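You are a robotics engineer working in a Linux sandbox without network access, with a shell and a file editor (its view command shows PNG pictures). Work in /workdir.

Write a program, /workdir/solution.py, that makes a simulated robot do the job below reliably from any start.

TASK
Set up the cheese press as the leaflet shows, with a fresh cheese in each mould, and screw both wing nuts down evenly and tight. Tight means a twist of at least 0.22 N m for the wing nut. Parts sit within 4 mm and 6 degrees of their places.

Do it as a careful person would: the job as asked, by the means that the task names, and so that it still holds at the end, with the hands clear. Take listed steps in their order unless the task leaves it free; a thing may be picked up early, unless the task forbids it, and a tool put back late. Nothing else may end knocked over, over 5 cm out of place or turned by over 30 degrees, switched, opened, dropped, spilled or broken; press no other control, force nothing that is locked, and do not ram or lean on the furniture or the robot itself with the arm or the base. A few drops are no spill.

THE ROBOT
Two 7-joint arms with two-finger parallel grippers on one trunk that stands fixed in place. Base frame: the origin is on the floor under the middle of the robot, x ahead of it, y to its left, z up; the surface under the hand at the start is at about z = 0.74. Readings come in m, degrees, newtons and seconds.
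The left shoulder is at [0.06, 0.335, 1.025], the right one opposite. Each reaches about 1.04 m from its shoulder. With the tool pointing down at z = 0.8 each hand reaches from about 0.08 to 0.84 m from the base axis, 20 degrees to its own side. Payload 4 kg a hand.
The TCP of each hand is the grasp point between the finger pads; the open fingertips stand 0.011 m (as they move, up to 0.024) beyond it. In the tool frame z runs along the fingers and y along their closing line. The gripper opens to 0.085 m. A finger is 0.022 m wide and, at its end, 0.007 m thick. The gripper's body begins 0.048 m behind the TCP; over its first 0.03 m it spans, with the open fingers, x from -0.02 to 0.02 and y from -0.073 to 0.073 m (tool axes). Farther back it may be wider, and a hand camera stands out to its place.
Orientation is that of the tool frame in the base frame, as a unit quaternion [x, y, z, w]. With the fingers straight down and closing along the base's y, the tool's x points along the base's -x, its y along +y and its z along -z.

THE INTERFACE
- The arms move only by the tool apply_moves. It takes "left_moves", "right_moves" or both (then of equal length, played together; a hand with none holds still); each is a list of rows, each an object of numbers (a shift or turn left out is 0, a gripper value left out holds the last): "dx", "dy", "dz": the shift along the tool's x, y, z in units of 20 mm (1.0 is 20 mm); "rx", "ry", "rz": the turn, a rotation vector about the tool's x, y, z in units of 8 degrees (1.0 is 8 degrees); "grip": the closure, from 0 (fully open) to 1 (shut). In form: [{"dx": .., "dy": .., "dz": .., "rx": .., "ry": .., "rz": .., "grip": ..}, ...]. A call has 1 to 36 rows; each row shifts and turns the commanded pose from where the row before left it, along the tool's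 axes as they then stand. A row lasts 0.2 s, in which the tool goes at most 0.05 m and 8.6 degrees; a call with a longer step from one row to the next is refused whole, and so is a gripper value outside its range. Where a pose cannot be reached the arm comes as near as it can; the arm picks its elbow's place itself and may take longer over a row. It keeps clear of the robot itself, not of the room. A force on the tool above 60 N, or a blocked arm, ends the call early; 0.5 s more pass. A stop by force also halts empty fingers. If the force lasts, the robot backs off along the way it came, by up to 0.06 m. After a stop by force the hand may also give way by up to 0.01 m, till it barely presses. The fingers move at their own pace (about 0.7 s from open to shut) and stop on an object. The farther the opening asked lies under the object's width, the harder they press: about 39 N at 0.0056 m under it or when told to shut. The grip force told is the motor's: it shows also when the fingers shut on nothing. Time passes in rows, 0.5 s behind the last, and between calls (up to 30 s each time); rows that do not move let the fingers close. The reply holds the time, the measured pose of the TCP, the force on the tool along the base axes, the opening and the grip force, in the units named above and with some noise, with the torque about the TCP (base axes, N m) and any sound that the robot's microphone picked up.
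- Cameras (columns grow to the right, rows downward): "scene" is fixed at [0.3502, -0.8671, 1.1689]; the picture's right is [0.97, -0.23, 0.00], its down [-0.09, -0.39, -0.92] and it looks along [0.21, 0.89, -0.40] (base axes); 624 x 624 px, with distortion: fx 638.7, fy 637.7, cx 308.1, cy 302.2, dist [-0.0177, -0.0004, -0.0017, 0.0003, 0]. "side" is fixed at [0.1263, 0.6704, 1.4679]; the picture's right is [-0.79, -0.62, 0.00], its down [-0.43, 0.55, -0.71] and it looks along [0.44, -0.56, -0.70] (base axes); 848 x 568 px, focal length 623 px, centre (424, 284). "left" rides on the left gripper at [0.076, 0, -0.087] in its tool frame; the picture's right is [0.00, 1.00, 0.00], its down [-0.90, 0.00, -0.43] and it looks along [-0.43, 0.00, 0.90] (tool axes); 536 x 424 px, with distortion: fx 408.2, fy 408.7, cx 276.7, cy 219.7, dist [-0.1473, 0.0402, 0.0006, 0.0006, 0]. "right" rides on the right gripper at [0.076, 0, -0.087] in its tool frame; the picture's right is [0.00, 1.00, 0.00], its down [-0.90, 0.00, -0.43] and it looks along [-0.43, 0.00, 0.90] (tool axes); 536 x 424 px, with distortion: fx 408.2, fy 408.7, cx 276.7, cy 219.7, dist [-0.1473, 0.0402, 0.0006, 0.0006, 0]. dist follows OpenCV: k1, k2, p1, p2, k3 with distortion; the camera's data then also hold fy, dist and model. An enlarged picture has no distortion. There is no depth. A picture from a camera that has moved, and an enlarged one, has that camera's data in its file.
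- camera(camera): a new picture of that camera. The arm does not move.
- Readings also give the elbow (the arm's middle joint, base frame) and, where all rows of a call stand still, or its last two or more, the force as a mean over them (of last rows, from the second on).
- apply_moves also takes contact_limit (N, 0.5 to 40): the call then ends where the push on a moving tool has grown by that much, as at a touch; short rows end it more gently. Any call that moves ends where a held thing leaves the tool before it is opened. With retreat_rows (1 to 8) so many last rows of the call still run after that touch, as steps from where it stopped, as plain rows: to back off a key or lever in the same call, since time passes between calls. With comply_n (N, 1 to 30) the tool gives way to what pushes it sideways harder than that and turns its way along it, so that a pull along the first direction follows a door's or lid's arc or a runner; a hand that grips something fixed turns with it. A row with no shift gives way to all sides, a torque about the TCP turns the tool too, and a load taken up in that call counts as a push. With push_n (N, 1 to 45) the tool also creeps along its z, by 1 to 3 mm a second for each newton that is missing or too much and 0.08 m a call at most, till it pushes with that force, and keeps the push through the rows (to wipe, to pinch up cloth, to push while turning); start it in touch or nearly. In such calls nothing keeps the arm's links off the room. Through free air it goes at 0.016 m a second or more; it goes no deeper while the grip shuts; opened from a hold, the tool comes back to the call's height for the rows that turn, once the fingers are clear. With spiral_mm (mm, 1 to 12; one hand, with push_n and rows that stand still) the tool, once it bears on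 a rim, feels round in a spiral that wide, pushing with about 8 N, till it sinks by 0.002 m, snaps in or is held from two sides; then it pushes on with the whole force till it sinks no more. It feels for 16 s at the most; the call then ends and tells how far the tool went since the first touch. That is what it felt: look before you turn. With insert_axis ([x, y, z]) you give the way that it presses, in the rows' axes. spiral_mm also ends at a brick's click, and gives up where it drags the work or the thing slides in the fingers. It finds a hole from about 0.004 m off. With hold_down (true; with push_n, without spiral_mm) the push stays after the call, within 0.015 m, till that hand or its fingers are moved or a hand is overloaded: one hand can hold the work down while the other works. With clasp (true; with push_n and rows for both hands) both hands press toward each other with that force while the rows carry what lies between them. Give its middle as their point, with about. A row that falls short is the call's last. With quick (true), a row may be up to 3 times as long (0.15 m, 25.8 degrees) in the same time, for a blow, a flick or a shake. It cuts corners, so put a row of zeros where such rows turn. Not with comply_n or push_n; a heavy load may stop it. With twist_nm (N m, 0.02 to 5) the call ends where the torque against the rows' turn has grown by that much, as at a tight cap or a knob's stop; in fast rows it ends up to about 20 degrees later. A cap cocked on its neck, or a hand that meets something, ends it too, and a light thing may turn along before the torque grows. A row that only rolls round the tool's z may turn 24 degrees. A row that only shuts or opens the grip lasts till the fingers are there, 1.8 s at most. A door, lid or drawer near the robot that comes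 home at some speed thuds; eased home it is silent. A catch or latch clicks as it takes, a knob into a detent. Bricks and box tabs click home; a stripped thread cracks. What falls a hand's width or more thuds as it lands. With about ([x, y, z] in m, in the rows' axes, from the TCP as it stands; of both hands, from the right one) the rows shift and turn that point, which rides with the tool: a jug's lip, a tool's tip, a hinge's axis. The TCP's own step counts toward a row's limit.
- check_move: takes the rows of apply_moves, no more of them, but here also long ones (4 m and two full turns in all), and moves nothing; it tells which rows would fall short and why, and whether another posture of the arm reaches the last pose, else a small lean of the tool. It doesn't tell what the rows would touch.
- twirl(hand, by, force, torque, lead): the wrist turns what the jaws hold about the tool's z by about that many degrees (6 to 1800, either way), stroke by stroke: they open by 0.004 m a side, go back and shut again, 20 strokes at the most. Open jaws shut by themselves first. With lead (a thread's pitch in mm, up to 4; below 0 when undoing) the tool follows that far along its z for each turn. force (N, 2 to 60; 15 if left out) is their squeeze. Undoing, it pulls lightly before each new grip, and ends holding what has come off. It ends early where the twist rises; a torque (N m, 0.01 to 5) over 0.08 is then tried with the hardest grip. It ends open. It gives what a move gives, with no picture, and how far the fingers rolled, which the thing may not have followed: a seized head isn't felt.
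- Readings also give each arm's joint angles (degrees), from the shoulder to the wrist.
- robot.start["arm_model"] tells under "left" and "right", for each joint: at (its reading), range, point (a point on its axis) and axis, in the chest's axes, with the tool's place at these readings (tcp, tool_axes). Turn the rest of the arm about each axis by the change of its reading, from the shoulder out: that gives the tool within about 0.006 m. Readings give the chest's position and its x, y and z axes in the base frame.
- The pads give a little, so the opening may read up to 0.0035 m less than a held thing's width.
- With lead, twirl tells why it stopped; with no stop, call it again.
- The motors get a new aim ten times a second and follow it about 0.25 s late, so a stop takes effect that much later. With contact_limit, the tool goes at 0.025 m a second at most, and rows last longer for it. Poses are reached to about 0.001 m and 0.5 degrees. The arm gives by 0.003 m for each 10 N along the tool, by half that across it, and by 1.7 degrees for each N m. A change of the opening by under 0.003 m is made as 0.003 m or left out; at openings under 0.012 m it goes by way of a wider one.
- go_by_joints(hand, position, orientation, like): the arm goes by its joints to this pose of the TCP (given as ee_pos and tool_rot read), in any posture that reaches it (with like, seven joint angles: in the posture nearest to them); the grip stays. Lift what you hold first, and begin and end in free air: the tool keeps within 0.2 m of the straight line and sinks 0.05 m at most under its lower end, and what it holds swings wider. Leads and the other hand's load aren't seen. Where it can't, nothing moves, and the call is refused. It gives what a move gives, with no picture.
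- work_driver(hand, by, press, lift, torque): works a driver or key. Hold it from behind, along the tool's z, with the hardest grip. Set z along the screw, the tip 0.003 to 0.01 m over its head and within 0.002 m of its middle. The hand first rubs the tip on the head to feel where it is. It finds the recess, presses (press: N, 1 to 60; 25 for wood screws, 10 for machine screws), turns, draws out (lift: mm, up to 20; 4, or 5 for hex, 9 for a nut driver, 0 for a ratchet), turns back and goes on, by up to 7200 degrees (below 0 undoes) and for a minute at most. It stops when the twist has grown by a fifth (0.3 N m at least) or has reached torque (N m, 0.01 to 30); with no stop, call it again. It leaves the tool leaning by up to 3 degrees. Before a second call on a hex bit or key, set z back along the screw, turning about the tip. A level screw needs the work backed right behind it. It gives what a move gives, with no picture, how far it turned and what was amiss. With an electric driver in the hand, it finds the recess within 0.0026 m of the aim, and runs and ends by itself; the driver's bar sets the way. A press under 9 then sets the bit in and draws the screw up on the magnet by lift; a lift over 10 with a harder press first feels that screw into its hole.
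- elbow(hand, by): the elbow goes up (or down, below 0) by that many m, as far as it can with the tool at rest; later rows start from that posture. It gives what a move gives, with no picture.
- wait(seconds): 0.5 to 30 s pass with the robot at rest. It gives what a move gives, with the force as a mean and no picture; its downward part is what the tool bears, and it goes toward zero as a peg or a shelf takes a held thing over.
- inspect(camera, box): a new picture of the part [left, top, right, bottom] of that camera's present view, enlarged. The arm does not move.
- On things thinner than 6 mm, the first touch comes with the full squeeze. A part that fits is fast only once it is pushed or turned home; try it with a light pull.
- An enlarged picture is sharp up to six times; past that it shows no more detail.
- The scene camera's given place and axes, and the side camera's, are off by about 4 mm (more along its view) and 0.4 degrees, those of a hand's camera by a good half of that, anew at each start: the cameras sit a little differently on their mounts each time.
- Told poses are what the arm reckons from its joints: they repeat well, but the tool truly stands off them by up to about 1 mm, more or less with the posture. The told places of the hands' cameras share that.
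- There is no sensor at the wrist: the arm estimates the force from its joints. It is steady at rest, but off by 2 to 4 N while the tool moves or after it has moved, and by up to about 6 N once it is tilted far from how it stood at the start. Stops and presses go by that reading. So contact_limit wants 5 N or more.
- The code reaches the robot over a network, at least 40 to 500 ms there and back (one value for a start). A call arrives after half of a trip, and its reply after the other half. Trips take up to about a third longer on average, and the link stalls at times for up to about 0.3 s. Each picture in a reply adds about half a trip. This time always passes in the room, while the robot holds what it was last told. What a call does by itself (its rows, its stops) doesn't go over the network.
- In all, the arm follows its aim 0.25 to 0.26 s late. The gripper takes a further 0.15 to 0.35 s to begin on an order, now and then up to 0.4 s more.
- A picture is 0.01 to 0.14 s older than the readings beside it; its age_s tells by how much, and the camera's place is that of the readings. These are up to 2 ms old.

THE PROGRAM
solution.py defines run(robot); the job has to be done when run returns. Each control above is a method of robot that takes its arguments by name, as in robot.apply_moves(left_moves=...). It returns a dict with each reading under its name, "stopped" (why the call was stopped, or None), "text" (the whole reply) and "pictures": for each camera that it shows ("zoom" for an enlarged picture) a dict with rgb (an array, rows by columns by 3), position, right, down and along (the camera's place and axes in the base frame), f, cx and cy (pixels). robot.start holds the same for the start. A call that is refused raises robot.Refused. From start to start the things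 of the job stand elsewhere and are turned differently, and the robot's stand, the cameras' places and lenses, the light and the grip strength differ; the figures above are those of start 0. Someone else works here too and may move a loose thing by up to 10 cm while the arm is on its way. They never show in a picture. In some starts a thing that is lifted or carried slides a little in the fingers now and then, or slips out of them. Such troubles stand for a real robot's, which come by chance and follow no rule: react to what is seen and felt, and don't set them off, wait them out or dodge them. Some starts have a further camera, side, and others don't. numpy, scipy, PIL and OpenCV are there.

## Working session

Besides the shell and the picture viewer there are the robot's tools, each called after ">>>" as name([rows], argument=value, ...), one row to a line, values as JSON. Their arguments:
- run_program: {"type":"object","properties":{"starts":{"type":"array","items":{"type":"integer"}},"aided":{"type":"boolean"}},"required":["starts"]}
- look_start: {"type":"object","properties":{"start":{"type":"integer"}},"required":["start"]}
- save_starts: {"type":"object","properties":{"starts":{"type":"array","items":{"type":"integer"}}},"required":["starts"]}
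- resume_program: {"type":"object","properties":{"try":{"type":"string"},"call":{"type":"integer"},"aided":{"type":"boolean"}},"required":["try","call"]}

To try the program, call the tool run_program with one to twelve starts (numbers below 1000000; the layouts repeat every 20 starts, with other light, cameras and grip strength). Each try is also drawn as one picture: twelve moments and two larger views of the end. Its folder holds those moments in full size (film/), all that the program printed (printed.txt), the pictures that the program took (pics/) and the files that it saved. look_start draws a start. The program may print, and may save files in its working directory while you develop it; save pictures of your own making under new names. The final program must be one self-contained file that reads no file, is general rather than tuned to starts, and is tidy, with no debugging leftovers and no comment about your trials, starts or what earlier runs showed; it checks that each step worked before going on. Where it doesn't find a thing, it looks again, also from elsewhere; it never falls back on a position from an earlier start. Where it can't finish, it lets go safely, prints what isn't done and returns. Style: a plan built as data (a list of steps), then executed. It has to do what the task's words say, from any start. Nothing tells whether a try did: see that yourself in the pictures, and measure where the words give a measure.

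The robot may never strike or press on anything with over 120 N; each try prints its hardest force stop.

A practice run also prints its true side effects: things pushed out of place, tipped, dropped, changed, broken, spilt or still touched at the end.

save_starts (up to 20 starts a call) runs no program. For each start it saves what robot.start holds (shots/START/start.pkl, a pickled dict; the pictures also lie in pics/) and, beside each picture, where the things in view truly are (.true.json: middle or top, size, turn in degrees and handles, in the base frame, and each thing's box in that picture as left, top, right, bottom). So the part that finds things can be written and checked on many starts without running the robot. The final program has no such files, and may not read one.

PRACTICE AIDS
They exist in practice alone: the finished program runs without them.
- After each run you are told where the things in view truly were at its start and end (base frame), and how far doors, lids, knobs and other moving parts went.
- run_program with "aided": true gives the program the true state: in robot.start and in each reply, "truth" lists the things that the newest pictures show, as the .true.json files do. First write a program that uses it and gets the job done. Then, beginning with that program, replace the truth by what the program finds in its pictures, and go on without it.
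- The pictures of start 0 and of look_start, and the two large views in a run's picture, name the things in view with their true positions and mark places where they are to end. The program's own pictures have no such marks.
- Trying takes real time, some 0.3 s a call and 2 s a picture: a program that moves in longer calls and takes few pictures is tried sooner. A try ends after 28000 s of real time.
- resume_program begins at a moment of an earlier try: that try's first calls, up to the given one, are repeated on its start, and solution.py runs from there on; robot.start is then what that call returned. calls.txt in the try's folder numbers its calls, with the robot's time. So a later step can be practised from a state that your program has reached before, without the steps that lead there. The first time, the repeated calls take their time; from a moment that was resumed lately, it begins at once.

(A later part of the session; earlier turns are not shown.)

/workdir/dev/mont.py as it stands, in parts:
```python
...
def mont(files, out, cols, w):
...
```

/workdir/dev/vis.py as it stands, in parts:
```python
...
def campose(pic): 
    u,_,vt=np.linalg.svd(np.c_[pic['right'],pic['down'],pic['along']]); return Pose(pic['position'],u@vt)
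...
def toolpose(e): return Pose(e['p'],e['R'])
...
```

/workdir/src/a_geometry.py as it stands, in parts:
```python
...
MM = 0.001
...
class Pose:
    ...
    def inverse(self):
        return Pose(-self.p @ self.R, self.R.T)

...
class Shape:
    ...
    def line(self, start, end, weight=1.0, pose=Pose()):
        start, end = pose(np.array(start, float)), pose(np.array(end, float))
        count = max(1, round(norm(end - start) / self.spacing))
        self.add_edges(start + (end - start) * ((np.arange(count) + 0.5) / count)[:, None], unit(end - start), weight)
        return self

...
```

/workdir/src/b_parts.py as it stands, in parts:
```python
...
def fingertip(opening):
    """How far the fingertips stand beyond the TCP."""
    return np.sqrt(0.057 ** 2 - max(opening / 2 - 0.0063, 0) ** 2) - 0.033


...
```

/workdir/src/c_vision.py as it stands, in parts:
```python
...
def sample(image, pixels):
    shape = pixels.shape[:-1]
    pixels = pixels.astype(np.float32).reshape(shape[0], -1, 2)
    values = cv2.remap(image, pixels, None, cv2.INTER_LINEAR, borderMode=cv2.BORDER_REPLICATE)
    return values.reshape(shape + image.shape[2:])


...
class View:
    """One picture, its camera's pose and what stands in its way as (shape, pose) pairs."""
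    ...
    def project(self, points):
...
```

```bash
cd /workdir && cat src/b_parts.py src/c_vision.py
```

```text
# --------------------------------------------------------------------------------------- parts

ROD, RING = 0.115, 0.046
BASE_TOP, ROD_TOP = 0.026, 0.158
WING = [(9, 2.3), (18, 4.5), (24, 13.5), (23, 21.5), (16, 22.6), (7.5, 11.5)]
NUT_HEIGHT = 0.0226
THREAD_PITCH = 0.00125


def add_rod(shape, x):
    shape.drum(4, 33, 157, top=0, foot=0, side=0.6, at=(x, 0)).ring(3, 158, 1.0, (x, 0))
    return shape


def base_shape():
    shape = Shape(5).prism(rectangle(290, 136), 0, 24, top=0.7, foot=0.3).loop(rectangle(286, 132), 26, 0.4)
    shape.prism(rectangle(286, 132), 24, 26, top=0, foot=0)
    shape.spacing = 2.5
    for at in itertools.product((-55, 55), (-54, 54)):
        shape.prism(rectangle(28, 10, at), 26, 34, top=0.6, foot=0.6)
    for side in (-1, 1):
        shape.prism(rectangle(10, 36, (side * 97.5, 0)), 26, 34, top=0.6, foot=0.6)
        add_rod(shape.drum(7, 26, 33, top=0, foot=0, side=0, at=(side * 115, 0)), side * 115)
    return shape


def pan_shape():
    shape = Shape(4).prism(rectangle(182, 94), 0, 4, top=0, foot=0.3)
    for side in (-1, 1):
        shape.prism(rectangle(182, 3, (0, side * 45.5)), 4, 20, top=0, foot=0)
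        shape.prism(rectangle(3, 88, (side * 89.5, 0)), 4, 20, top=0, foot=0)
    return shape.loop(rectangle(182, 94), 20).loop(rectangle(176, 88), 20, 0.6).loop(rectangle(176, 88), 4, 0.6)


def board_shape():
    shape = Shape(3.5).prism(rectangle(173, 85), 0, 8)
    for x in (-46, 46):
        shape.drum(35, 8, 13, top=0.8, foot=0.4, side=0, bore=32, at=(x, 0))
        shape.ring(32, 13, 0.8, (x, 0)).ring(32, 8, 0.4, (x, 0))
    return shape.drum(7, 8, 35, top=0.5, foot=0.3, side=0.5).ring(6, 36, 0.5)


def bar_shape():
    shape = Shape(4).prism(rectangle(276, 34), 0, 20)
    shape.spacing = 1.3
    return shape.ring(5.2, 20, 1.0, (-115, 0)).ring(5.2, 20, 1.0, (115, 0))


def nut_shape():
    shape = Shape(1.3).drum(9, 0, 12, top=0.7, foot=0.7, bore=4.2).ring(4.2, 12, 0.5)
    for side in (-1, 1):
        shape.prism(np.array(WING) * (side, 1), -2.5, 2.5, top=1, foot=1, pose=Pose(R=spin(X, 90)))
    return shape


def rest_shape():
    shape = Shape(2.5).prism(rectangle(92, 44), 0, 7)
    for x in (-25, 25):
        shape.drum(7, 7, 17, top=0, foot=0, side=0, at=(x, 0)).drum(3, 17, 22, top=0.6, foot=0, side=0, at=(x, 0))
    return shape


def leaflet_shape():
    shape = Shape(7).line((-210, 0, 1), (210, 0, 1))
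    card = Pose(R=spin(X, 63))
    shape.prism(rectangle(420, 297, (0, 148.5)), -2, 0, top=0, foot=0, pose=card)
    for x in (-210, 210):
        shape.line((x, 0, 0), (x, 297, 0), 1.0, card)
    return shape


# A colour is brightness, red over green and green over blue, in logs and relative to the table.
Colour = namedtuple("Colour", "mean spread spots")
Kind = namedtuple("Kind", "name shape period colours")


def spots_round(radius, z, at=(0, 0)):
    return [(at[0] + radius * np.cos(a), at[1] + radius * np.sin(a), z) for a in np.arange(8) * np.pi / 4]


def spots_over(xs, ys, z):
    return list(itertools.product(xs, ys, [z]))


ORANGE = (0.14, 0.135, 0.16), (0.25, 0.06, 0.11)
DARK_WOOD = (-0.45, 0.19, 0.0), (0.3, 0.1, 0.17)
BLACK = (-1.5, 0.2, 0.3), (0.6, 0.5, 0.6)
WHITE = (0.6, -0.2, -0.28), (0.45, 0.1, 0.12)
BRASS = (-0.05, 0.13, 1.1), (0.55, 0.15, 0.45)
BARE_TABLE = (-0.1, 0.02, 0.02), (0.4, 0.09, 0.1)

BASE = Kind("base", base_shape(), 180, [
    Colour(*ORANGE, spots_over((-130, -80, -30, 30, 80, 130), (-55, -30, 30, 55), 26)),
    Colour(*DARK_WOOD, spots_over((-55, 55), (-54, 54), 34) + spots_over((-97.5, 97.5), (0,), 34))])
PAN = Kind("whey pan", pan_shape(), 180, [
    Colour((0.4, -0.15, -0.27), (0.6, 0.17, 0.15), spots_over((-75, -40, 0, 40, 75), (-30, 0, 30), 4))])
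BOARD = Kind("draining board", board_shape(), 180, [
    Colour((0.48, -0.02, 0.01), (0.25, 0.07, 0.09), spots_over((-78, -46, -18, 18, 46, 78), (-35, -5, 5, 35), 8))])
MOULD = Kind("mould", Shape(2.5).drum(30, 0, 50, bore=27.6).ring(27.6, 50).ring(27.6, 0, 0.4), 0, [
    Colour((0.5, -0.2, -0.28), (0.55, 0.12, 0.15), spots_round(27.5, 50))])
CHEESE = Kind("cheese", Shape(2.5).drum(25.5, 2, 42, top=0.6).drum(23, 42, 44, foot=0, side=0), 0, [
    Colour((0.7, -0.13, 0.04), (0.25, 0.08, 0.11), spots_round(17, 44) + spots_round(7, 44))])
FOLLOWER = Kind("follower", Shape(2).drum(26, 0, 12).drum(8, 12, 29, top=0.5).ring(6, 31), 0, [
    Colour((0.4, 0.0, 0.05), (0.28, 0.07, 0.1), spots_round(19, 12))])
PUSHER = Kind("pusher block", Shape(2).drum(19, 0, 30, bore=9.5).ring(9.5, 30), 0, [
    Colour(*DARK_WOOD, spots_round(14, 30)), Colour(*BLACK, spots_round(3, 30))])
BAR = Kind("crossbar", bar_shape(), 180, [
    Colour(*ORANGE, spots_over((-130, -90, -45, 0, 45, 90, 130), (-9, 9), 20)),
    Colour((-1.0, 0.2, 0.2), (0.8, 0.4, 0.5), spots_over((-115, 115), (0,), 20))])
WASHER = Kind("washer", Shape(1.3).drum(14, 0, 4, bore=4.5).ring(4.5, 4), 0, [
    Colour((0.4, -0.16, -0.26), (0.65, 0.17, 0.14), spots_round(9, 4))])
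NUT = Kind("wing nut", nut_shape(), 180, [
    Colour(*BRASS, [(-18, 0, 15), (-14, 0, 9), (0, 0, 6), (14, 0, 9), (18, 0, 15)])])
REST = Kind("washer rest", rest_shape(), 180, [
    Colour(*DARK_WOOD, spots_over((-40, -6, 0, 6, 40), (-15, 15), 7))])
LEAFLET = Kind("leaflet", leaflet_shape(), 360, [
    Colour(*WHITE, spots_over(range(-200, 201, 25), (6,), 4)),
    Colour(*BARE_TABLE, spots_over((-225, 225), (5, 10), 4) + spots_over((-150, -50, 50, 150), (-10,), 4))])
ROD_END = Shape(1.0).drum(4, -28, -1, top=0.3, foot=0, side=0.5).ring(3, 0)

# How a part's frame sits over the table in the ways that it may rest.
UPRIGHT = Pose()
ON_POST = Pose((0, 0, 0.017))
NUT_LYING = Pose((0, -0.011, 0.009), spin(X, -90))


# ------------------------------------------------------------------------------- the hand's body

FULL_OPENING = 0.0853
PAD_HALF = 0.011
WRIST = 0.3094


def fingertip(opening):
    """How far the fingertips stand beyond the TCP."""
    return np.sqrt(0.057 ** 2 - max(opening / 2 - 0.0063, 0) ** 2) - 0.033


def hand_boxes(opening):
    """Boxes (lowest and highest corner, tool frame) that cover the hand; the first two are the pads."""
    half, tip = opening / 2, fingertip(opening)
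    fingers = [((-PAD_HALF, half, tip - 0.0375), (PAD_HALF, half + 0.007, tip)),
               ((-0.008, half + 0.007, tip - 0.041), (0.008, half + 0.0135, tip - 0.007)),
               ((-0.019, half, -0.048), (0.019, half + 0.029, tip - 0.039)),
               ((-0.019, 0.0, -0.1), (0.019, 0.063 + 0.26 * half, -0.045))]
    boxes = []
    for low, high in fingers:
        boxes += [(low, high), ((low[0], -high[1], low[2]), (high[0], -low[1], high[2]))]
    return np.array(boxes + [((-0.038, -0.038, -0.135), (0.038, 0.038, -0.078)),
                             ((-0.054, -0.018, -0.125), (-0.03, 0.018, -0.081)),
                             ((0.03, -0.016, -0.12), (0.099, 0.016, -0.082)),
                             ((-0.046, -0.046, -0.172), (0.078, 0.046, -0.133)),
                             ((-0.048, -0.048, -0.35), (0.048, 0.048, -0.17))])


def finger_shape(opening):
    """The fingers as they block the hand camera's view."""
    shape = Shape(1)
    for low, high in hand_boxes(opening)[:8]:
        outline = rectangle(*(high - low + 0.0016)[:2], (high + low)[:2] / 2)
        shape.solids.append(Prism(outline, low[2], high[2] + 0.0008, Pose()))
    return shape


def pad_strips(opening):
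    """The light strips on the pads' sides that face the camera."""
    shape, half, tip = Shape(1.2), opening / MM / 2, fingertip(opening) / MM
    for side in (-1, 1):
        inner, outer = side * (half + 1.3), side * (half + 6.6)
        corners = [(11, inner, tip), (11, outer, tip), (11, outer, tip - 37.5), (11, inner, tip - 37.5)]
        for a, b, weight in zip(corners, np.roll(corners, -1, 0), (4, 1, 4, 1)):
            shape.line(a, b, weight)
    return shape


# -------------------------------------------------------------------------------------- vision

Fit = namedtuple("Fit", "pose quality seen doubt")


def freedom(shifts=(), turns=()):
    """The ways a pose may be off: shift vectors, and rotation vectors in degrees, each at its full range."""
    return np.array([(*shift, 0, 0, 0) for shift in shifts] + [(0, 0, 0, *turn) for turn in turns], float)


def displaced(pose, twist):
    return pose.turned(twist[3:]).shifted(twist[:3])


def sample(image, pixels):
    shape = pixels.shape[:-1]
    pixels = pixels.astype(np.float32).reshape(shape[0], -1, 2)
    values = cv2.remap(image, pixels, None, cv2.INTER_LINEAR, borderMode=cv2.BORDER_REPLICATE)
    return values.reshape(shape + image.shape[2:])


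def edge_field(image, floor):
    """Each pixel's edge as a vector at twice the angle of its normal, near unit length where it is clear."""
    dx, dy = (cv2.Sobel(image, -1, *order) / 8 for order in ((1, 0), (0, 1)))
    xx, yy, xy = (dx * dx).sum(2), (dy * dy).sum(2), (dx * dy).sum(2)
    return np.dstack([xx - yy, 2 * xy]) / (xx + yy + floor ** 2)[..., None]


def doubled(normals):
    return np.c_[normals[:, 0] ** 2 - normals[:, 1] ** 2, 2 * normals[:, 0] * normals[:, 1]]


class View:
    """One picture, its camera's pose and what stands in its way as (shape, pose) pairs."""

    def __init__(self, picture, camera, screens=()):
        self.camera, self.screens = camera, list(screens)
        self.focal = np.array([picture["f"], picture.get("fy", picture["f"])])
        self.centre = np.array([picture["cx"], picture["cy"]])
        self.lens = picture.get("dist", np.zeros(5))
        self.rgb = cv2.GaussianBlur(picture["rgb"].astype(np.float32), (0, 0), 0.8)
        self.size = np.array(self.rgb.shape[1::-1])
        self.image = np.log(self.rgb + 40)
        self.floor = max(0.02, 3 * np.median(norm(cv2.Sobel(self.image, -1, 1, 0) / 8)))

    def project(self, points):
        local = self.camera.local(points)
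        flat = (local[..., :2] / np.maximum(local[..., 2:], 0.01)).clip(-1.3, 1.3)
        x, y = flat[..., 0], flat[..., 1]
        square = x * x + y * y
        k1, k2, p1, p2, k3 = self.lens
        bent = flat * (1 + square * (k1 + square * (k2 + square * k3)))[..., None]
        bent += np.stack([2 * p1 * x * y + p2 * (square + 2 * x * x), p1 * (square + 2 * y * y) + 2 * p2 * x * y], -1)
        return bent * self.focal + self.centre

    def framed(self, pixels, margin=4):
        return ((pixels > margin) & (pixels < self.size - 1 - margin)).all(-1)

    def shows(self, points, screens=()):
        shown = self.framed(self.project(points))
        for shape, pose in [*self.screens, *screens]:
            if shape.solids and shown.any():
                shown[shown] = shape.depth_inside(pose.local(points[shown]), pose.local(self.camera.p)) < 0.0008
        return shown

    def colours(self):
        """The picture in the terms of a Colour: the many brown pixels give the table's own."""
        logs = np.log(self.rgb + 8)
        colours = np.dstack([logs.mean(2), -np.diff(logs, axis=2)])
        brown = ((colours > (3.9, 0.08, 0.12)) & (colours < (5.4, 0.38, 0.55))).all(2)
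        return colours - (np.median(colours[brown], 0) if brown.any() else 0)


class Trace:
    """The visible edges of a posed shape in one view, and how they move in it with the pose."""

    def __init__(self, view, shape, pose, free, screens):
        points, tangents, weights = shape.outline(pose.local(view.camera.p))
        points, tangents = pose(points), tangents @ pose.R.T
        shown = view.shows(points, [(shape, pose), *screens])
        self.view, self.points, self.tangents, self.weights = view, points[shown], tangents[shown], weights[shown]
        self.origin, self.free = pose, free
        self.scale = view.focal[0] / max(view.camera.local(pose.p)[2], 0.08)
        self.place(pose)

    def place(self, pose):
        move = pose @ self.origin.inverse()
        points, project = move(self.points), self.view.project
        self.pixels = project(points)
        self.along = unit(project(points + self.tangents @ move.R.T * 1e-4) - self.pixels)
        self.normals = self.along[:, ::-1] * (1, -1)
        rates = self.free[:, None, :3] + np.cross(np.radians(self.free[:, None, 3:]), points - pose.p)
        self.flow = (project(points + 0.01 * rates) - self.pixels) / 0.01
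        self.slopes = (self.flow * self.normals).sum(2).T

    def vote(self, steps, blur):
        """For each trial step in the free ways, the weight of the edges that land on an edge of the picture."""
        field = cv2.GaussianBlur(edge_field(self.view.image, 1.5 * self.view.floor), (0, 0), blur)
        keep = slice(None, None, len(self.weights) // 250 + 1)
        pixels = self.pixels[keep] + np.tensordot(steps, self.flow[:, keep], 1)
        return (sample(field, pixels) * doubled(self.normals[keep])).sum(2) @ self.weights[keep] * keep.step

    def match(self, window):
        """The distance in pixels from each edge to the nearest clear one in the picture, and how clear that is."""
        offsets = np.arange(-2 * window - 1, 2 * window + 1.1, 0.5)
        across = self.pixels[:, None] + offsets[:, None] * self.normals[:, None]
        profile = sum(sample(self.view.image, across + t * self.along[:, None]) for t in (-2, -1, 0, 1, 2)) / 5
        step = norm(profile[:, 2:] - profile[:, :-2])
        left, middle, right = step[:, :-2], step[:, 1:-1], step[:, 2:]
        clear = middle ** 2 / (middle ** 2 + self.view.floor ** 2) * ((middle >= left) & (middle > right))
        clear *= np.sqrt(middle / (middle.max(1, keepdims=True) + 1e-9))
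        best = (clear * np.exp(-0.5 * (offsets[2:-2] / window) ** 2)).argmax(1)
        at = np.arange(len(best)), best
        fraction = (left[at] - right[at]) / np.minimum(left[at] - 2 * middle[at] + right[at], -1e-9) / 2
        return offsets[2:-2][best] + 0.5 * fraction.clip(-1, 1), clear[at]


def trial_steps(slopes, weights):
    """A grid over the free ways, dense where they move the edges much, and its spacing in pixels."""
    strengths, ways = np.linalg.eigh((slopes.T * weights) @ slopes / weights.sum())
    spans, spacing = np.sqrt(strengths.clip(0)), 1.0
    while np.prod(2 * np.round(spans / spacing) + 1) > 4000:
        spacing *= 1.2
    counts = np.round(spans / spacing).astype(int)
    axes = [np.arange(-n, n + 1) / max(n, 1) for n in counts]
    return np.stack(np.meshgrid(*axes), -1).reshape(-1, len(axes)) @ ways.T, spacing


def settle(views, shape, guess, free, screens, step, window):
    """Draws the shape's edges onto the pictures' edges, from the guess moved by step."""
    traces = [Trace(view, shape, displaced(guess, step @ free), free, screens) for view in views]
    traces = [trace for trace in traces if len(trace.weights)]
    if not traces:
        return Fit(guess, 0.0, 0.0, np.inf)
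    for narrowing in (1.0, 0.7, 0.5, 0.3, 0.0, 0.0, 0.0):
        firmness, pull, hits = np.eye(len(free)) * 3.0, -3.0 * step, 0.0
        for trace in traces:
            trace.place(displaced(guess, step @ free))
            slack = np.hypot(0.7, 0.00025 * trace.scale)
            width = max(slack, narrowing * window)
            gaps, clear = trace.match(width + 0.5)
            weights = trace.weights * clear / (1 + (gaps / width / 1.5) ** 2) ** 2 / (3 * slack ** 2)
            firmness += (trace.slopes.T * weights) @ trace.slopes
            pull += (trace.slopes.T * weights) @ gaps
            hits += (trace.weights * clear) @ np.exp(-0.5 * (gaps / slack) ** 2)
        step = step + np.linalg.solve(firmness, pull)
    seen = sum(trace.weights.sum() for trace in traces)
    doubt = np.sqrt(np.trace(free[:, :2].T @ np.linalg.inv(firmness) @ free[:, :2]))
    return Fit(displaced(guess, step @ free), hits / seen, seen / shape.edges[:, 6].sum(), doubt)


def fit(views, shape, guess, free, screens=()):
    """The pose near the guess at which the shape's edges best match the views."""
    traces = [Trace(view, shape, guess, free, screens) for view in views]
    traces = [trace for trace in traces if len(trace.weights) > 5]
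    if not traces:
        return Fit(guess, 0.0, 0.0, np.inf)
    steps, spacing = trial_steps(np.vstack([t.slopes for t in traces]), np.hstack([t.weights for t in traces]))
    votes = sum(trace.vote(steps, 0.6 * spacing) for trace in traces)
    fits = []
    for _ in range(3):
        step = steps[votes.argmax()]
        fits.append(settle([t.view for t in traces], shape, guess, free, screens, step, 1.5 * spacing + 1))
        votes[np.abs((steps - step) @ traces[0].slopes.T).mean(1) < spacing + 1] = -np.inf
    return max(fits, key=lambda found: found.quality)


def on_table(kind, rest, shift, turn):
    """The freedom of a part that rests on something level."""
    turns = [turn * Z] if kind.period or abs(rest.R[2, 2]) < 0.99 else []
    return freedom([shift * X, shift * Y], turns)


class Chart:
    """Pictures from above, redrawn on level planes, in which parts are searched all over."""

    CELL = 0.0025

    def __init__(self, views, low, high):
        self.views, self.low = views, np.array(low)
        axes = [np.arange(a, b, self.CELL) for a, b in zip(low, high)]
        self.grid = np.stack(np.meshgrid(*axes), -1)
        self.layers, self.planes = [], {}
        for view in views:
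            u, v = np.meshgrid(*(np.arange(0, n, 4) for n in view.size))
            rays = np.dstack([(np.dstack([u, v]) - view.centre) / view.focal, np.ones(u.shape)]).reshape(-1, 3)
            ends = view.camera(rays * 0.25)
            free = view.shows(ends).reshape(u.shape) | ~view.framed(view.project(ends)).reshape(u.shape)
            free = cv2.resize(cv2.erode(free.astype(np.float32), np.ones((5, 5))), tuple(map(int, view.size)))
            self.layers.append(np.dstack([cv2.GaussianBlur(view.image, (0, 0), 0.6), view.colours(), free]))

    def plane(self, z):
        """The edge field, the colours and what is seen at all, for things at height z."""
        if z not in self.planes:
            points = np.dstack([self.grid, np.full(self.grid.shape[:2], TABLE + z)])
            total = np.zeros(self.grid.shape[:2] + (6,), np.float32)
            for view, layer in zip(self.views, self.layers):
                pixels = view.project(points)
                inside = view.framed(pixels)
                if inside.any():
                    box = np.ix_(*(np.flatnonzero(inside.any(axis)) for axis in (1, 0)))
                    drawn = np.dstack([sample(part.copy(), pixels[box]) for part in (layer[..., :3], layer[..., 3:])])
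                    weight = inside[box] * drawn[..., 6] / (0.1 + norm((pixels[box] - view.centre) / view.focal) ** 2)
                    field = edge_field(drawn[..., :3].copy(), 2.2 * view.floor)
                    total[box] += np.dstack([field, drawn[..., 3:6], np.ones(weight.shape)]) * weight[..., None]
            mean = total[..., :5] / np.maximum(total[..., 5:], 1e-6)
            self.planes[z] = cv2.GaussianBlur(mean[..., :2], (0, 0), 0.7), mean[..., 2:], total[..., 5] > 0.1
        return self.planes[z]

    def gather(self, image, points, values):
        """At each cell, the sum over the points of their values times the image at their offset."""
        cells = np.round(points[:, :2] / self.CELL).astype(int)
        reach = np.abs(cells).max(0)
        stamp = np.zeros((2 * reach[1] + 1, 2 * reach[0] + 1, values.shape[1]), np.float32)
        np.add.at(stamp, tuple((cells + reach).T[::-1]), values)
        padded = cv2.copyMakeBorder(image, *map(int, reach[[1, 1, 0, 0]]), cv2.BORDER_CONSTANT)
        return cv2.matchTemplate(padded, stamp, cv2.TM_CCORR)

    def search(self, kind, rest, count):
        """Places on the table where the kind may rest in this way, the likeliest first, with their scores."""
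        points, tangents, weights = kind.shape.outline(rest.local(Z))
        shown = kind.shape.depth_inside(points, rest.local(Z)) < 0.0008
        points, tangents = rest(points), tangents @ rest.R.T
        shown &= (np.abs(tangents[:, 2]) < 0.2) & (weights >= 0.5) & (points[:, 2] < 0.07)
        points, tangents, weights = points[shown], tangents[shown], weights[shown] / weights[shown].sum()
        heights = np.round(points[:, 2] / 0.004) * 0.004
        tints = []
        for colour in kind.colours:
            spots = rest(np.array(colour.spots) * MM)
            colours = self.plane(np.round(spots[:, 2].mean() / 0.004) * 0.004)
            likeness = np.exp(-0.5 * norm((colours[1] - colour.mean) / colour.spread) ** 2) * colours[2]
            tints.append((likeness.astype(np.float32), spots))
        radius = norm(points[:, :2]).max()
        period = kind.period if abs(rest.R[2, 2]) > 0.99 else 360
        yaws = np.arange(0, period, np.degrees(2.4 * self.CELL / radius)) if period else [0.0]
        if kind is LEAFLET:
            yaws = np.arange(-120, -59, 2.0)
        best, best_yaw = np.zeros(self.grid.shape[:2]), np.zeros(self.grid.shape[:2])
        for yaw in yaws:
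            turn = Pose(R=spin(Z, yaw))
            stamps = -doubled(turn(tangents)) * weights[:, None]
            edges = sum(self.gather(self.plane(z)[0], turn(points[heights == z]), stamps[heights == z])
                        for z in np.unique(heights))
            likeness = np.mean([self.gather(image, turn(spots), np.full((len(spots), 1), 1 / len(spots)))
                                for image, spots in tints], 0)
            score = edges * likeness
            best_yaw[score > best] = yaw
            best = np.maximum(best, score)
        found = []
        for _ in range(count):
            cell = np.unravel_index(best.argmax(), best.shape)
            found.append((best[cell], Pose.flat(*self.grid[cell], TABLE, best_yaw[cell]) @ rest))
            best[norm(self.grid - self.grid[cell]) < min(radius, 0.03)] = 0
        return found
```

```bash
cd /workdir && cat dev/vis.py dev/t2.py dev/lib1.py
```

```text
import pickle, sys, glob, time
exec(open('/workdir/src/a_geometry.py').read()+open('/workdir/src/b_parts.py').read()+open('/workdir/src/c_vision.py').read())
sys.path.insert(0,'/workdir/dev'); from mont import mont
np.set_printoptions(precision=2,suppress=True,linewidth=170)
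KIND={'cheese press base':BASE,'whey pan':PAN,'draining board':BOARD,'cheese mould':MOULD,'fresh cheese':CHEESE,'follower':FOLLOWER,'pusher block':PUSHER,'washer':WASHER,'crossbar':BAR,'wing nut':NUT}
def campose(pic): 
    u,_,vt=np.linalg.svd(np.c_[pic['right'],pic['down'],pic['along']]); return Pose(pic['position'],u@vt)
def truepose(t):
    P=Pose.flat(*t['centre'][:2],t['foot_top_z'][0],t['yaw'])
    if t['name']=='wing nut' and t['tilt']>45: return Pose.flat(*t['centre'][:2],TABLE,t['yaw']+180)@NUT_LYING
    return P
def draw(view,items,k=2,im=None):
    if im is None: im=cv2.resize(np.clip(view.rgb[:,:,::-1],0,255).astype(np.uint8),None,fx=k,fy=k,interpolation=cv2.INTER_CUBIC)
    for shape,pose,col,*scr in items:
        t=Trace(view,shape,pose,freedom([X]),scr[0] if scr else ())
        for u,v in t.pixels: cv2.circle(im,(int(((u+.5)*k-.5)*16),int(((v+.5)*k-.5)*16)),14,col,-1,cv2.LINE_AA,4)
    return im
def toolpose(e): return Pose(e['p'],e['R'])
def calibrate(entries,rot=False):
    told=toolpose(entries[0]).inverse()@campose(entries[0]['pic']); out=[]
    for e in entries:
        v=View(e['pic'],told); f=fit([v],pad_strips(e['w']),Pose(),freedom([.008*X,.008*Y,.008*Z],[.3*told.R[:,2]] if rot else [])); out.append((f,v))
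    return told,out
exec(open('dev/vis.py').read())
ims=[]
for f in sorted(glob.glob('runs/010_start*/log.pkl')):
    log,truth=pickle.load(open(f,'rb')); s=f.split('/')[1][9:]
    for h in('left','right'):
        E=[e for e in log if e['hand']==h and e['tag']=='fingers']+[e for e in log if e['hand']==h and e['tag']=='survey'][:2]
        told,out=calibrate(E[1:])
        print(s,h[0],*['%s %.2f|'%(told.R.T@f.pose.p*1000,f.quality) for f,v in out])
        if len(ims)<4: ims+=[draw(v,[(pad_strips(e['w']),f.pose,(0,255,0))]) for (f,v),e in list(zip(out,E[1:]))[1:3]]
mont(ims,'/tmp/a.png',2,900)
import numpy as np, cv2, pickle
from scipy.spatial.transform import Rotation as Rot
np.set_printoptions(precision=4, suppress=True, linewidth=170)
DOWN = np.diag([-1.0, 1.0, -1.0]); UP = np.array([0, 0, 1.0])
def rz(d): return Rot.from_euler("z", d, degrees=True).as_matrix()
def ry(d): return Rot.from_euler("y", d, degrees=True).as_matrix()
def down(yaw, pitch=0.0): return rz(yaw) @ ry(pitch) @ DOWN
def wrap(a, period=360.0): return (a + period / 2) % period - period / 2
def fold(a): return wrap(a, 180)
def ext(w): return 0.024 - 0.057 + np.sqrt(0.057**2 - max(w/2 - 0.0063, 0)**2)
def G(w): return float(np.clip(1 - w / 0.0853, 0, 1))
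CAM = np.array([0.076, 0, -0.087]); CAMZ = np.array([-0.43, 0, 0.903])
def things(r, name): return [t for t in r["truth"] if t["name"] == name]
def near(r, name, p): return min(things(r, name), key=lambda t: np.linalg.norm(np.array(t["centre"])[:2] - np.asarray(p)[:2]))
def split(R):
    axis = np.cross(-UP, R[:, 2]); s = np.linalg.norm(axis)
    lean = axis / max(s, 1e-9) * np.arctan2(s, -R[2, 2])
    x = -(Rot.from_rotvec(-lean).as_matrix() @ R)[:, 0]
    return np.degrees(np.arctan2(x[1], x[0])), lean
class Hand:
    def __init__(s, robot, name):
        s.robot, s.name = robot, name; s.side = 1 if name == "left" else -1; s.sh = np.array([0.06, 0.335 * s.side, 1.025])
        s.take(robot.start if name + "_ee_pos" in robot.start else robot.wait(seconds=0.5)); s.sync()
    def sync(s): s.cp, s.cR, s.n = s.p.copy(), s.R.copy(), 1
    def take(s, r):
        n = s.name; s.r = r
        if n + "_ee_pos" in r:
            s.p = np.array(r[n + "_ee_pos"]); s.R = Rot.from_quat(r[n + "_tool_rot"]).as_matrix()
            s.F = np.array(r[n + "_ft_force"]); s.T = np.array(r[n + "_ft_torque"]); s.w = r[n + "_grip_width"]; s.f = r[n + "_finger_force"]; s.q = np.array(r[n + "_joint angles"])
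        return r
    def radial(s, p, R):
        d = p - 0.3094 * R[:, 2] - s.sh; return np.degrees(np.arctan2(d[1], d[0]))
    def heading(s, p, R): return wrap(split(R)[0] - s.radial(p, R) - 180)
    def path(s, p, R, step, turn, short=False):
        (y0, l0), (y1, l1) = split(s.cR), split(R)
        q = -s.side * s.q[6]; h0 = q + wrap(s.heading(s.cp, s.cR) - q)
        dy = s.heading(p, R) - h0 + s.radial(p, R) - s.radial(s.cp, s.cR)
        if short or abs(wrap(y1 - y0)) < 10: dy = wrap(y1 - y0)
        n = max(1, int(np.ceil(max(np.linalg.norm(p - s.cp) / step, np.hypot(dy, np.degrees(np.linalg.norm(l1 - l0))) / turn))))
        return [(s.cp + (p - s.cp) * t, Rot.from_rotvec(l0 + (l1 - l0) * t).as_matrix() @ down(y0 + dy * t)) for t in np.arange(1, n + 1) / n]
    def rows(s, poses):
        out, p0, R0 = [], s.cp, s.cR
        for p, R in poses:
            v = np.r_[R0.T @ (p - p0) / 0.02, np.degrees(Rot.from_matrix(R0.T @ R).as_rotvec()) / 8]
            out.append(dict(zip(("dx", "dy", "dz", "rx", "ry", "rz"), map(float, v)))); p0, R0 = p, R
        return out
    def raw(s, rows, **kw):
        r = s.take(s.robot.apply_moves(**{s.name + "_moves": rows}, **kw)); s.sync(); return r
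    def play(s, poses, free=True, **kw):
        for i in range(0, len(poses), 36):
            part = poses[i:i + 36]
            r = s.take(s.robot.apply_moves(**{s.name + "_moves": s.rows(part)}, **kw)); s.cp, s.cR = part[-1]
            s.err = np.r_[(s.p - s.cp) * 1000, np.degrees(Rot.from_matrix(s.R @ s.cR.T).as_rotvec())]
            if r["stopped"]: print("STOP", r["stopped"][:110]); s.sync(); break
            if np.linalg.norm(s.err[:3]) > 4: print("SHORT", s.err); s.sync(); break
            if free:
                s.n = min(s.n + 1, 4); s.cp = s.cp + (s.p - s.cp) / s.n; s.cR = Rot.from_rotvec(np.radians(s.err[3:]) / s.n).as_matrix() @ s.cR
        return r
    def go(s, p=None, R=None, step=0.045, turn=8.0, short=False, **kw):
        return s.play(s.path(s.cp if p is None else np.asarray(p, float), s.cR if R is None else R, step, turn, short), **kw)
    def grip(s, g): return s.take(s.robot.apply_moves(**{s.name + "_moves": [{"grip": float(g)}]}))
    def pic(s): return s.robot.camera(camera=s.name)
    def zoom(s, k, u=276.7, v=219.7):
        return s.robot.inspect(camera=s.name, box=[int(u - 268 / k), int(v - 212 / k), int(u + 268 / k), int(min(424,v + 212 / k))])
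    def show(s, tag=""): print(tag, "p", s.p, "F", s.F, "T", s.T, "w", s.w, "f", s.f, "q7", s.q[6], "t", s.r.get("clock"))
def travel(h, p, R, z=0.97):
    if h.p[2] < z - 0.01: h.go(np.r_[h.cp[:2], z])
    h.go(np.r_[p[:2], z], R); h.go(p, R)
```

```bash
cd /workdir && cat dev/e9.py dev/e11.py dev/e16.py; cat dev/e8.py | head -50
```

```text
def run(robot):
    L, H = Hand(robot, "left"), Hand(robot, "right")
    s = robot.start; log = []
    B = things(s, "cheese press base")[0]; b = np.array(B["centre"])[:2]; by = fold(B["yaw"] - 90)
    U = rz(by)[:2, 1]; V = rz(by)[:2, 0]
    def snap(h, tag):
        r = h.pic(); log.append(dict(tag=tag, hand=h.name, pic=list(r["pictures"].values())[0], p=h.p, R=h.R, w=h.w, q=h.q, truth=r["truth"]))
    def tell(h, name, p, tag):
        t = near(h.r, name, p); d = np.array(t["centre"])[:2] - b
        print("   ", tag, name, "uv", np.array([d @ U, d @ V]) * 1000, "z", t["foot_top_z"], "yaw", t["yaw"], "tilt", t["tilt"], "t", h.r["clock"])
    def pick(h, name, at, how, op, g=1.0):
        for i in range(4):
            t = near(h.r, name, at); p, R = how(t)
            h.grip(G(op)); travel(h, p + [0, 0, 0.05], R); snap(h, "over " + name)
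            t = near(h.r, name, t["centre"]); p2, R = how(t)
            if np.linalg.norm(p2 - p) > 0.003: at = t["centre"]; continue
            h.go(p, R, step=0.012); h.grip(g); z0 = h.p[2]
            r = h.go(h.cp + [0, 0, 0.045], step=0.012); snap(h, "lifted " + name)
            if near(h.r, name, p)["foot_top_z"][0] > 0.775: return z0
            at = t["centre"]; print("again", name)
    def place(h, name, xy, z, R, op, drop=False, hover=0.03):
        travel(h, np.r_[xy, z + hover], R, 0.985); snap(h, "hover " + name)
        r = h.go(np.r_[xy, z - (0 if drop else 0.003)], R, step=0.004, contact_limit=6, free=False); print("   placed dz", (h.p[2] - z) * 1000)
        h.grip(G(op)); h.go(np.r_[h.cp[:2], 0.97], R); snap(h, "left " + name); tell(h, name, xy, "END")
    def plain(tip, w, yaw, off=(0, 0, 0), rel=False):
        def how(t):
            y = fold(t["yaw"] - 90) if rel else 0
            return np.r_[np.array(t["centre"][:2]) + (rz(y) @ off)[:2], tip + ext(w)], down(y + yaw)
        return how
    H.go([0.42, -0.35, 1.05], down(0))
    off = np.array([-0.046, 0.02, 0])
    z0 = pick(L, "whey pan", b, plain(0.746, 0.002, 90, off, True), 0.025)
    place(L, "whey pan", b + (rz(by) @ off)[:2], z0 + 0.026, down(by + 90), 0.02)
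    L.go([0.42, 0.35, 1.0], down(45))
    z0 = pick(H, "draining board", b, plain(0.757, 0.014, 0, rel=True), 0.035)
    place(H, "draining board", b, z0 + 0.030, down(by), 0.035)
    H.go([0.42, -0.35, 1.0], down(0))
    for t, k in zip(things(s, "cheese mould"), (-1, 1)):
        z0 = pick(L, "cheese mould", t["centre"], plain(0.765, 0.06, 45), 0.085)
        place(L, "cheese mould", b + k * 0.046 * U, z0 + 0.038, down(by + 45), 0.07)
    for t, k in zip(things(s, "fresh cheese"), (-1, 1)):
        z0 = pick(L, "fresh cheese", t["centre"], plain(0.770, 0.051, 45), 0.075, G(0.0495))
        m = near(L.r, "cheese mould", b + k * 0.046 * U)
        place(L, "fresh cheese", np.array(m["centre"][:2]), m["foot_top_z"][1] + 0.002 + ext(0.051), down(by + 45), 0.062, True, 0.04)
    for t, k in zip(things(s, "follower"), (-1, 1)):
        z0 = pick(L, "follower", t["centre"], plain(0.755, 0.016, 45), 0.035)
        m = near(L.r, "cheese mould", b + k * 0.046 * U)
        place(L, "follower", np.array(m["centre"][:2]), z0 + 0.822 - 0.74, down(by + 45), 0.028)
    L.go([0.42, 0.38, 1.0], down(90))
    for t, k in zip(things(s, "pusher block"), (1, -1)):
        z0 = pick(H, "pusher block", t["centre"], plain(0.750, 0.038, -45), 0.06)
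        m = near(H.r, "follower", b + k * 0.046 * U)
        place(H, "pusher block", np.array(m["centre"][:2]), z0 + 0.834 - 0.74, down(by - 45), 0.05, hover=0.04)
    off = np.array([0, -0.05, 0])
    z0 = pick(H, "crossbar", b, plain(0.743, 0.034, 90, off, True), 0.055)
    place(H, "crossbar", b + (rz(by) @ off)[:2], z0 + 0.864 - 0.74, down(by + 90), 0.05, hover=0.045)
    for t, k in zip(things(s, "washer"), (1, -1)):
        z0 = pick(H, "washer", t["centre"], plain(0.7555, 0.028, -90), 0.045)
        place(H, "washer", b + k * 0.115 * U, z0 + 0.884 - 0.757 + 0.003, down(by - 90), 0.04, True, 0.02)
    for t, k in zip(things(s, "wing nut"), (1, -1)):
        off = np.array([-0.011 + 0.006, 0, ext(0.048) - 0.0045])
        def lying(t):
            u = rz(t["yaw"] - 90)[:, 0]; c = np.array(t["centre"]) + u * 0.002; R = down(t["yaw"] - 90, 50); return c - R @ off, R
        pick(H, "wing nut", t["centre"], lying, 0.06); t = near(H.r, "wing nut", H.p); c = np.array(t["centre"])
        R2 = down(split(H.cR)[0], -40); p2 = np.r_[c[:2], 0.74 + 0.0135] - R2 @ off
        H.go(p2 + [0, 0, 0.05], R2); H.go(p2 - [0, 0, 0.001], step=0.004, contact_limit=6, free=False); H.grip(G(0.06)); H.go(p2 + [0, 0, 0.06], R2); tell(H, "wing nut", c, "stood")
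        def standing(t): return np.r_[t["centre"][:2], 0.745 + ext(0.048)], down(fold(t["yaw"] - 90 + 90) - 90)
        z0 = pick(H, "wing nut", c, standing, 0.06)
        p = np.r_[b + k * 0.115 * U, z0 + 0.158]
        travel(H, p + [0, 0, 0.01], down(-90), 0.97); snap(H, "over rod"); H.go(p - [0, 0, 0.006], step=0.002, contact_limit=5, free=False)
        H.raw([{"rz": 1.875}] * 9, push_n=4); tell(H, "wing nut", p, "started"); H.grip(G(0.06)); H.go(np.r_[H.cp[:2], 0.97]); snap(H, "left nut")
    pickle.dump(log, open("log.pkl", "wb"))
def run(robot):
    L, H = Hand(robot, "left"), Hand(robot, "right")
    s = H.r; log = []
    B = things(s, "cheese press base")[0]; b = np.array(B["centre"])[:2]; by = fold(B["yaw"] - 90)
    U = rz(by)[:2, 1]; V = rz(by)[:2, 0]
    def snap(h, tag):
        r = h.pic(); log.append(dict(tag=tag, hand=h.name, pic=list(r["pictures"].values())[0], p=h.p, R=h.R, w=h.w, q=h.q, truth=r["truth"]))
    def tell(h, name, p, tag):
        t = near(h.r, name, p); d = np.array(t["centre"])[:2] - b
        print("   ", tag, name, "uv", np.array([d @ U, d @ V]) * 1000, "z", t["foot_top_z"], "yaw", t["yaw"], "tilt", t["tilt"], "t", h.r["clock"])
    def pick(h, name, at, how, op, g=1.0):
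        for i in range(2):
            t = near(h.r, name, at); p, R = how(t)
            h.grip(G(op)); travel(h, p + [0, 0, 0.05], R); snap(h, "over " + name)
            h.go(p, R, step=0.012); h.grip(g); z0 = h.p[2]
            r = h.go(h.cp + [0, 0, 0.045], step=0.012); snap(h, "lifted " + name)
            if near(h.r, name, p)["foot_top_z"][0] > 0.765: return z0
            at = t["centre"]; print("again", name)
    for t, k in zip(things(s, "wing nut"), (1, -1)):
        off = np.array([-0.011 + 0.006, 0, ext(0.048) - 0.0045])
        def flat(t):
            u = rz(t["yaw"] - 90)[:, 0]; return np.r_[np.array(t["centre"][:2]) + u[:2] * 0.002, 0.743 + ext(0.048)], down(fold(t["yaw"] - 90))
        z0 = pick(H, "wing nut", t["centre"], flat, 0.06); t = near(H.r, "wing nut", H.p)
        turn = wrap(-90 - (t["yaw"] - 90)); spot = np.array([0.5, -0.3, z0])
        travel(H, spot + [0, 0, 0.03], rz(turn) @ H.cR); H.go(spot, step=0.004, contact_limit=6, free=False); H.grip(G(0.06)); tell(H, "wing nut", spot, "laid")
        def lying(t):
            u = rz(t["yaw"] - 90)[:, 0]; c = np.array(t["centre"]) + u * 0.002; R = down(t["yaw"] - 90, 50); return c - R @ off, R
        pick(H, "wing nut", spot, lying, 0.06); t = near(H.r, "wing nut", H.p); c = np.array([0.42, -0.36])
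        R2 = down(split(H.cR)[0], -40); p2 = np.r_[c[:2], 0.74 + 0.0135] - R2 @ off
        H.go(p2 + [0, 0, 0.05], R2); H.go(p2 - [0, 0, 0.001], step=0.004, contact_limit=6, free=False); H.grip(G(0.06)); H.go(p2 + [0, 0, 0.06], R2); tell(H, "wing nut", c, "stood")
        def standing(t): return np.r_[t["centre"][:2], 0.745 + ext(0.048)], down(fold(t["yaw"] - 90 + 90) - 90)
        z0 = pick(H, "wing nut", c, standing, 0.06)
        p = np.r_[b + k * 0.115 * U, z0 + 0.158]
        travel(H, p + [0, 0, 0.01], down(-90), 0.97); snap(H, "over rod"); H.go(p - [0, 0, 0.006], step=0.002, contact_limit=5, free=False)
        tell(H, "wing nut", p, "touch")
        H.raw([{"rz": 1.875}] * 9, push_n=4); tell(H, "wing nut", p, "started"); H.grip(G(0.06)); H.go(np.r_[H.cp[:2], 0.97]); snap(H, "left nut")
    pickle.dump(log, open("log.pkl", "wb"))
def run(robot):
    H = Hand(robot, "right"); keys = set(H.r)
    B = things(H.r, "cheese press base")[0]; b = np.array(B["centre"])[:2]; U = rz(fold(B["yaw"] - 90))[:2, 1]
    def nut(k): return near(H.r, "wing nut", b + k * 0.115 * U)
    def engage(k):
        t = nut(k); yaw = wrap(t["yaw"] + 10 + 90, 180) - 90
        H.grip(G(0.022)); travel(H, np.r_[t["centre"][:2], t["foot_top_z"][0] + 0.005 + ext(0.022)], down(yaw - 10), 0.95)
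    for k, n in ((-1, 1900 - 900), (1, 1830 - 1560)):
        while n > 0:
            engage(k); a = min(n, 90); H.raw([{"rz": (a + 35) / 8 / 6}] * 6); n -= a; print("run", k, nut(k)["yaw"], nut(k)["foot_top_z"], H.T[2], H.F, H.r["clock"])
    done = {}
    for p in range(9):
        for k in (-1, 1):
            engage(k); y0 = nut(k)["yaw"]; out = ["%.2f" % H.T[2]]
            H.raw([{"rz": 35 / 24}] * 3)
            for j in range(12):
                H.raw([{"rz": 0.3125}] * 2); out.append("%d:%.2f" % (wrap(y0 - nut(k)["yaw"]), H.T[2]))
                if H.T[2] > 0.5: done[k] = done.get(k, 0) + 1; break
            H.raw([{"rz": -1}] * 2); B = things(H.r, "cheese press base")[0]
            print(k, y0, " ".join(out), "| %.2f" % H.T[2], nut(k)["yaw"], nut(k)["foot_top_z"][0], B["yaw"], things(H.r, "crossbar")[0]["foot_top_z"], [k for k in set(H.r) - keys if "joints allow" not in k and "mean" not in k and "stopped" not in k])
        if min(done.get(1, 0), done.get(-1, 0)) >= 2: break
    H.go(np.r_[H.cp[:2], 0.97])
def run(robot):
    L, H = Hand(robot, "left"), Hand(robot, "right"); log = []
    def keep(tag, h, r):
        log.append(dict(tag=tag, hand=h.name, pic=list(r["pictures"].values())[0], p=h.p, R=h.R, w=h.w, q=h.q))
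    R = down(180, 25.5)
    for h in (L, H):
        h.go(np.r_[h.p[:2], 1.09])
    for h in (L, H):
        for x, y in ((0.40, 0.14), (0.68, 0.14), (0.68, 0.42), (0.40, 0.42)):
            h.go(np.array([x, y * h.side, 1.19]) - R @ CAM, R); keep("survey", h, h.pic())
        for w in (0.0, 0.02, 0.04):
            h.grip(G(w)); keep("fingers", h, h.zoom(2.6, 276.7, 310))
        h.grip(0)
    pickle.dump((log, robot.start["truth"]), open("log.pkl", "wb"))
```

View /workdir/start0/pics/000_scene.png

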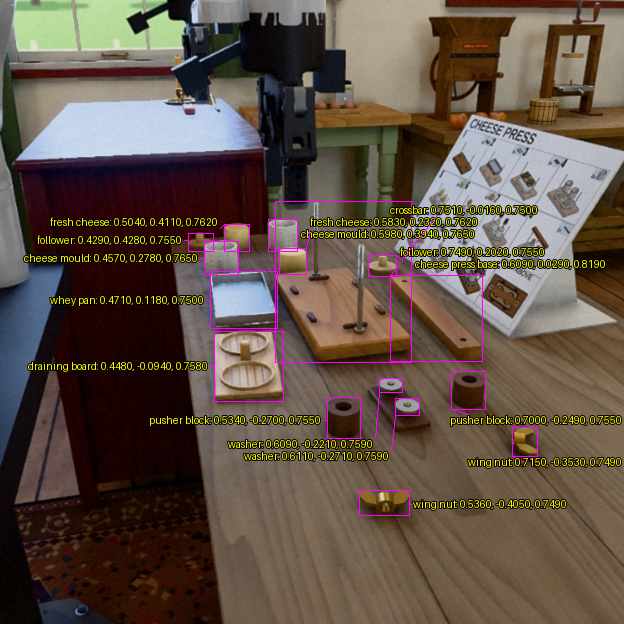

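```bash
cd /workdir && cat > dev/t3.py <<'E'
exec(open('dev/vis.py').read())
# rectified picture of the pad side plane (x=+11mm in the tool frame), to read the strip's outline
ims=[]
for s in (0,1,3,4):
    log,truth=pickle.load(open(f'runs/010_start{s}/log.pkl','rb'))
    E=[e for e in log if e['hand']=='right' and e['tag']=='fingers']
    for e in E[1:]:
        told=toolpose(e).inverse()@campose(e['pic']); v=View(e['pic'],told)
        ys,zs=np.meshgrid(np.arange(-36,36,.1),np.arange(35,-25,-.1))
        P=np.dstack([11+0*ys,ys,zs])*MM
        im=sample(np.ascontiguousarray(e['pic']['rgb'][:,:,::-1]),v.project(P))
        im=np.clip(im*1.8,0,255).astype(np.uint8)
        tip=fingertip(e['w'])/MM; half=e['w']/MM/2
        for z in (tip,tip-37.5): cv2.line(im,(0,int((35-z)*10)),(720,int((35-z)*10)),(0,255,0),1)
        for y in (half,-half): cv2.line(im,(int((36+y)*10),0),(int((36+y)*10),600),(0,255,0),1)
        ims.append(im); print(s,e['w'],told.p,e['pic']['f'])
mont(ims,'/tmp/a.png',4,480)
E
python3 dev/t3.py
```

```text
0 0.02 [ 0.07  0.   -0.09] 1017.2
0 0.04 [ 0.07  0.   -0.09] 1017.2
1 0.0199 [ 0.08 -0.   -0.09] 1017.2
1 0.0401 [ 0.08 -0.   -0.09] 1017.2
3 0.0198 [ 0.08 -0.   -0.09] 1017.2
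3 0.04 [ 0.08 -0.   -0.09] 1017.2
4 0.0201 [ 0.08 -0.   -0.09] 1017.2
4 0.0401 [ 0.08 -0.   -0.09] 1017.2
```

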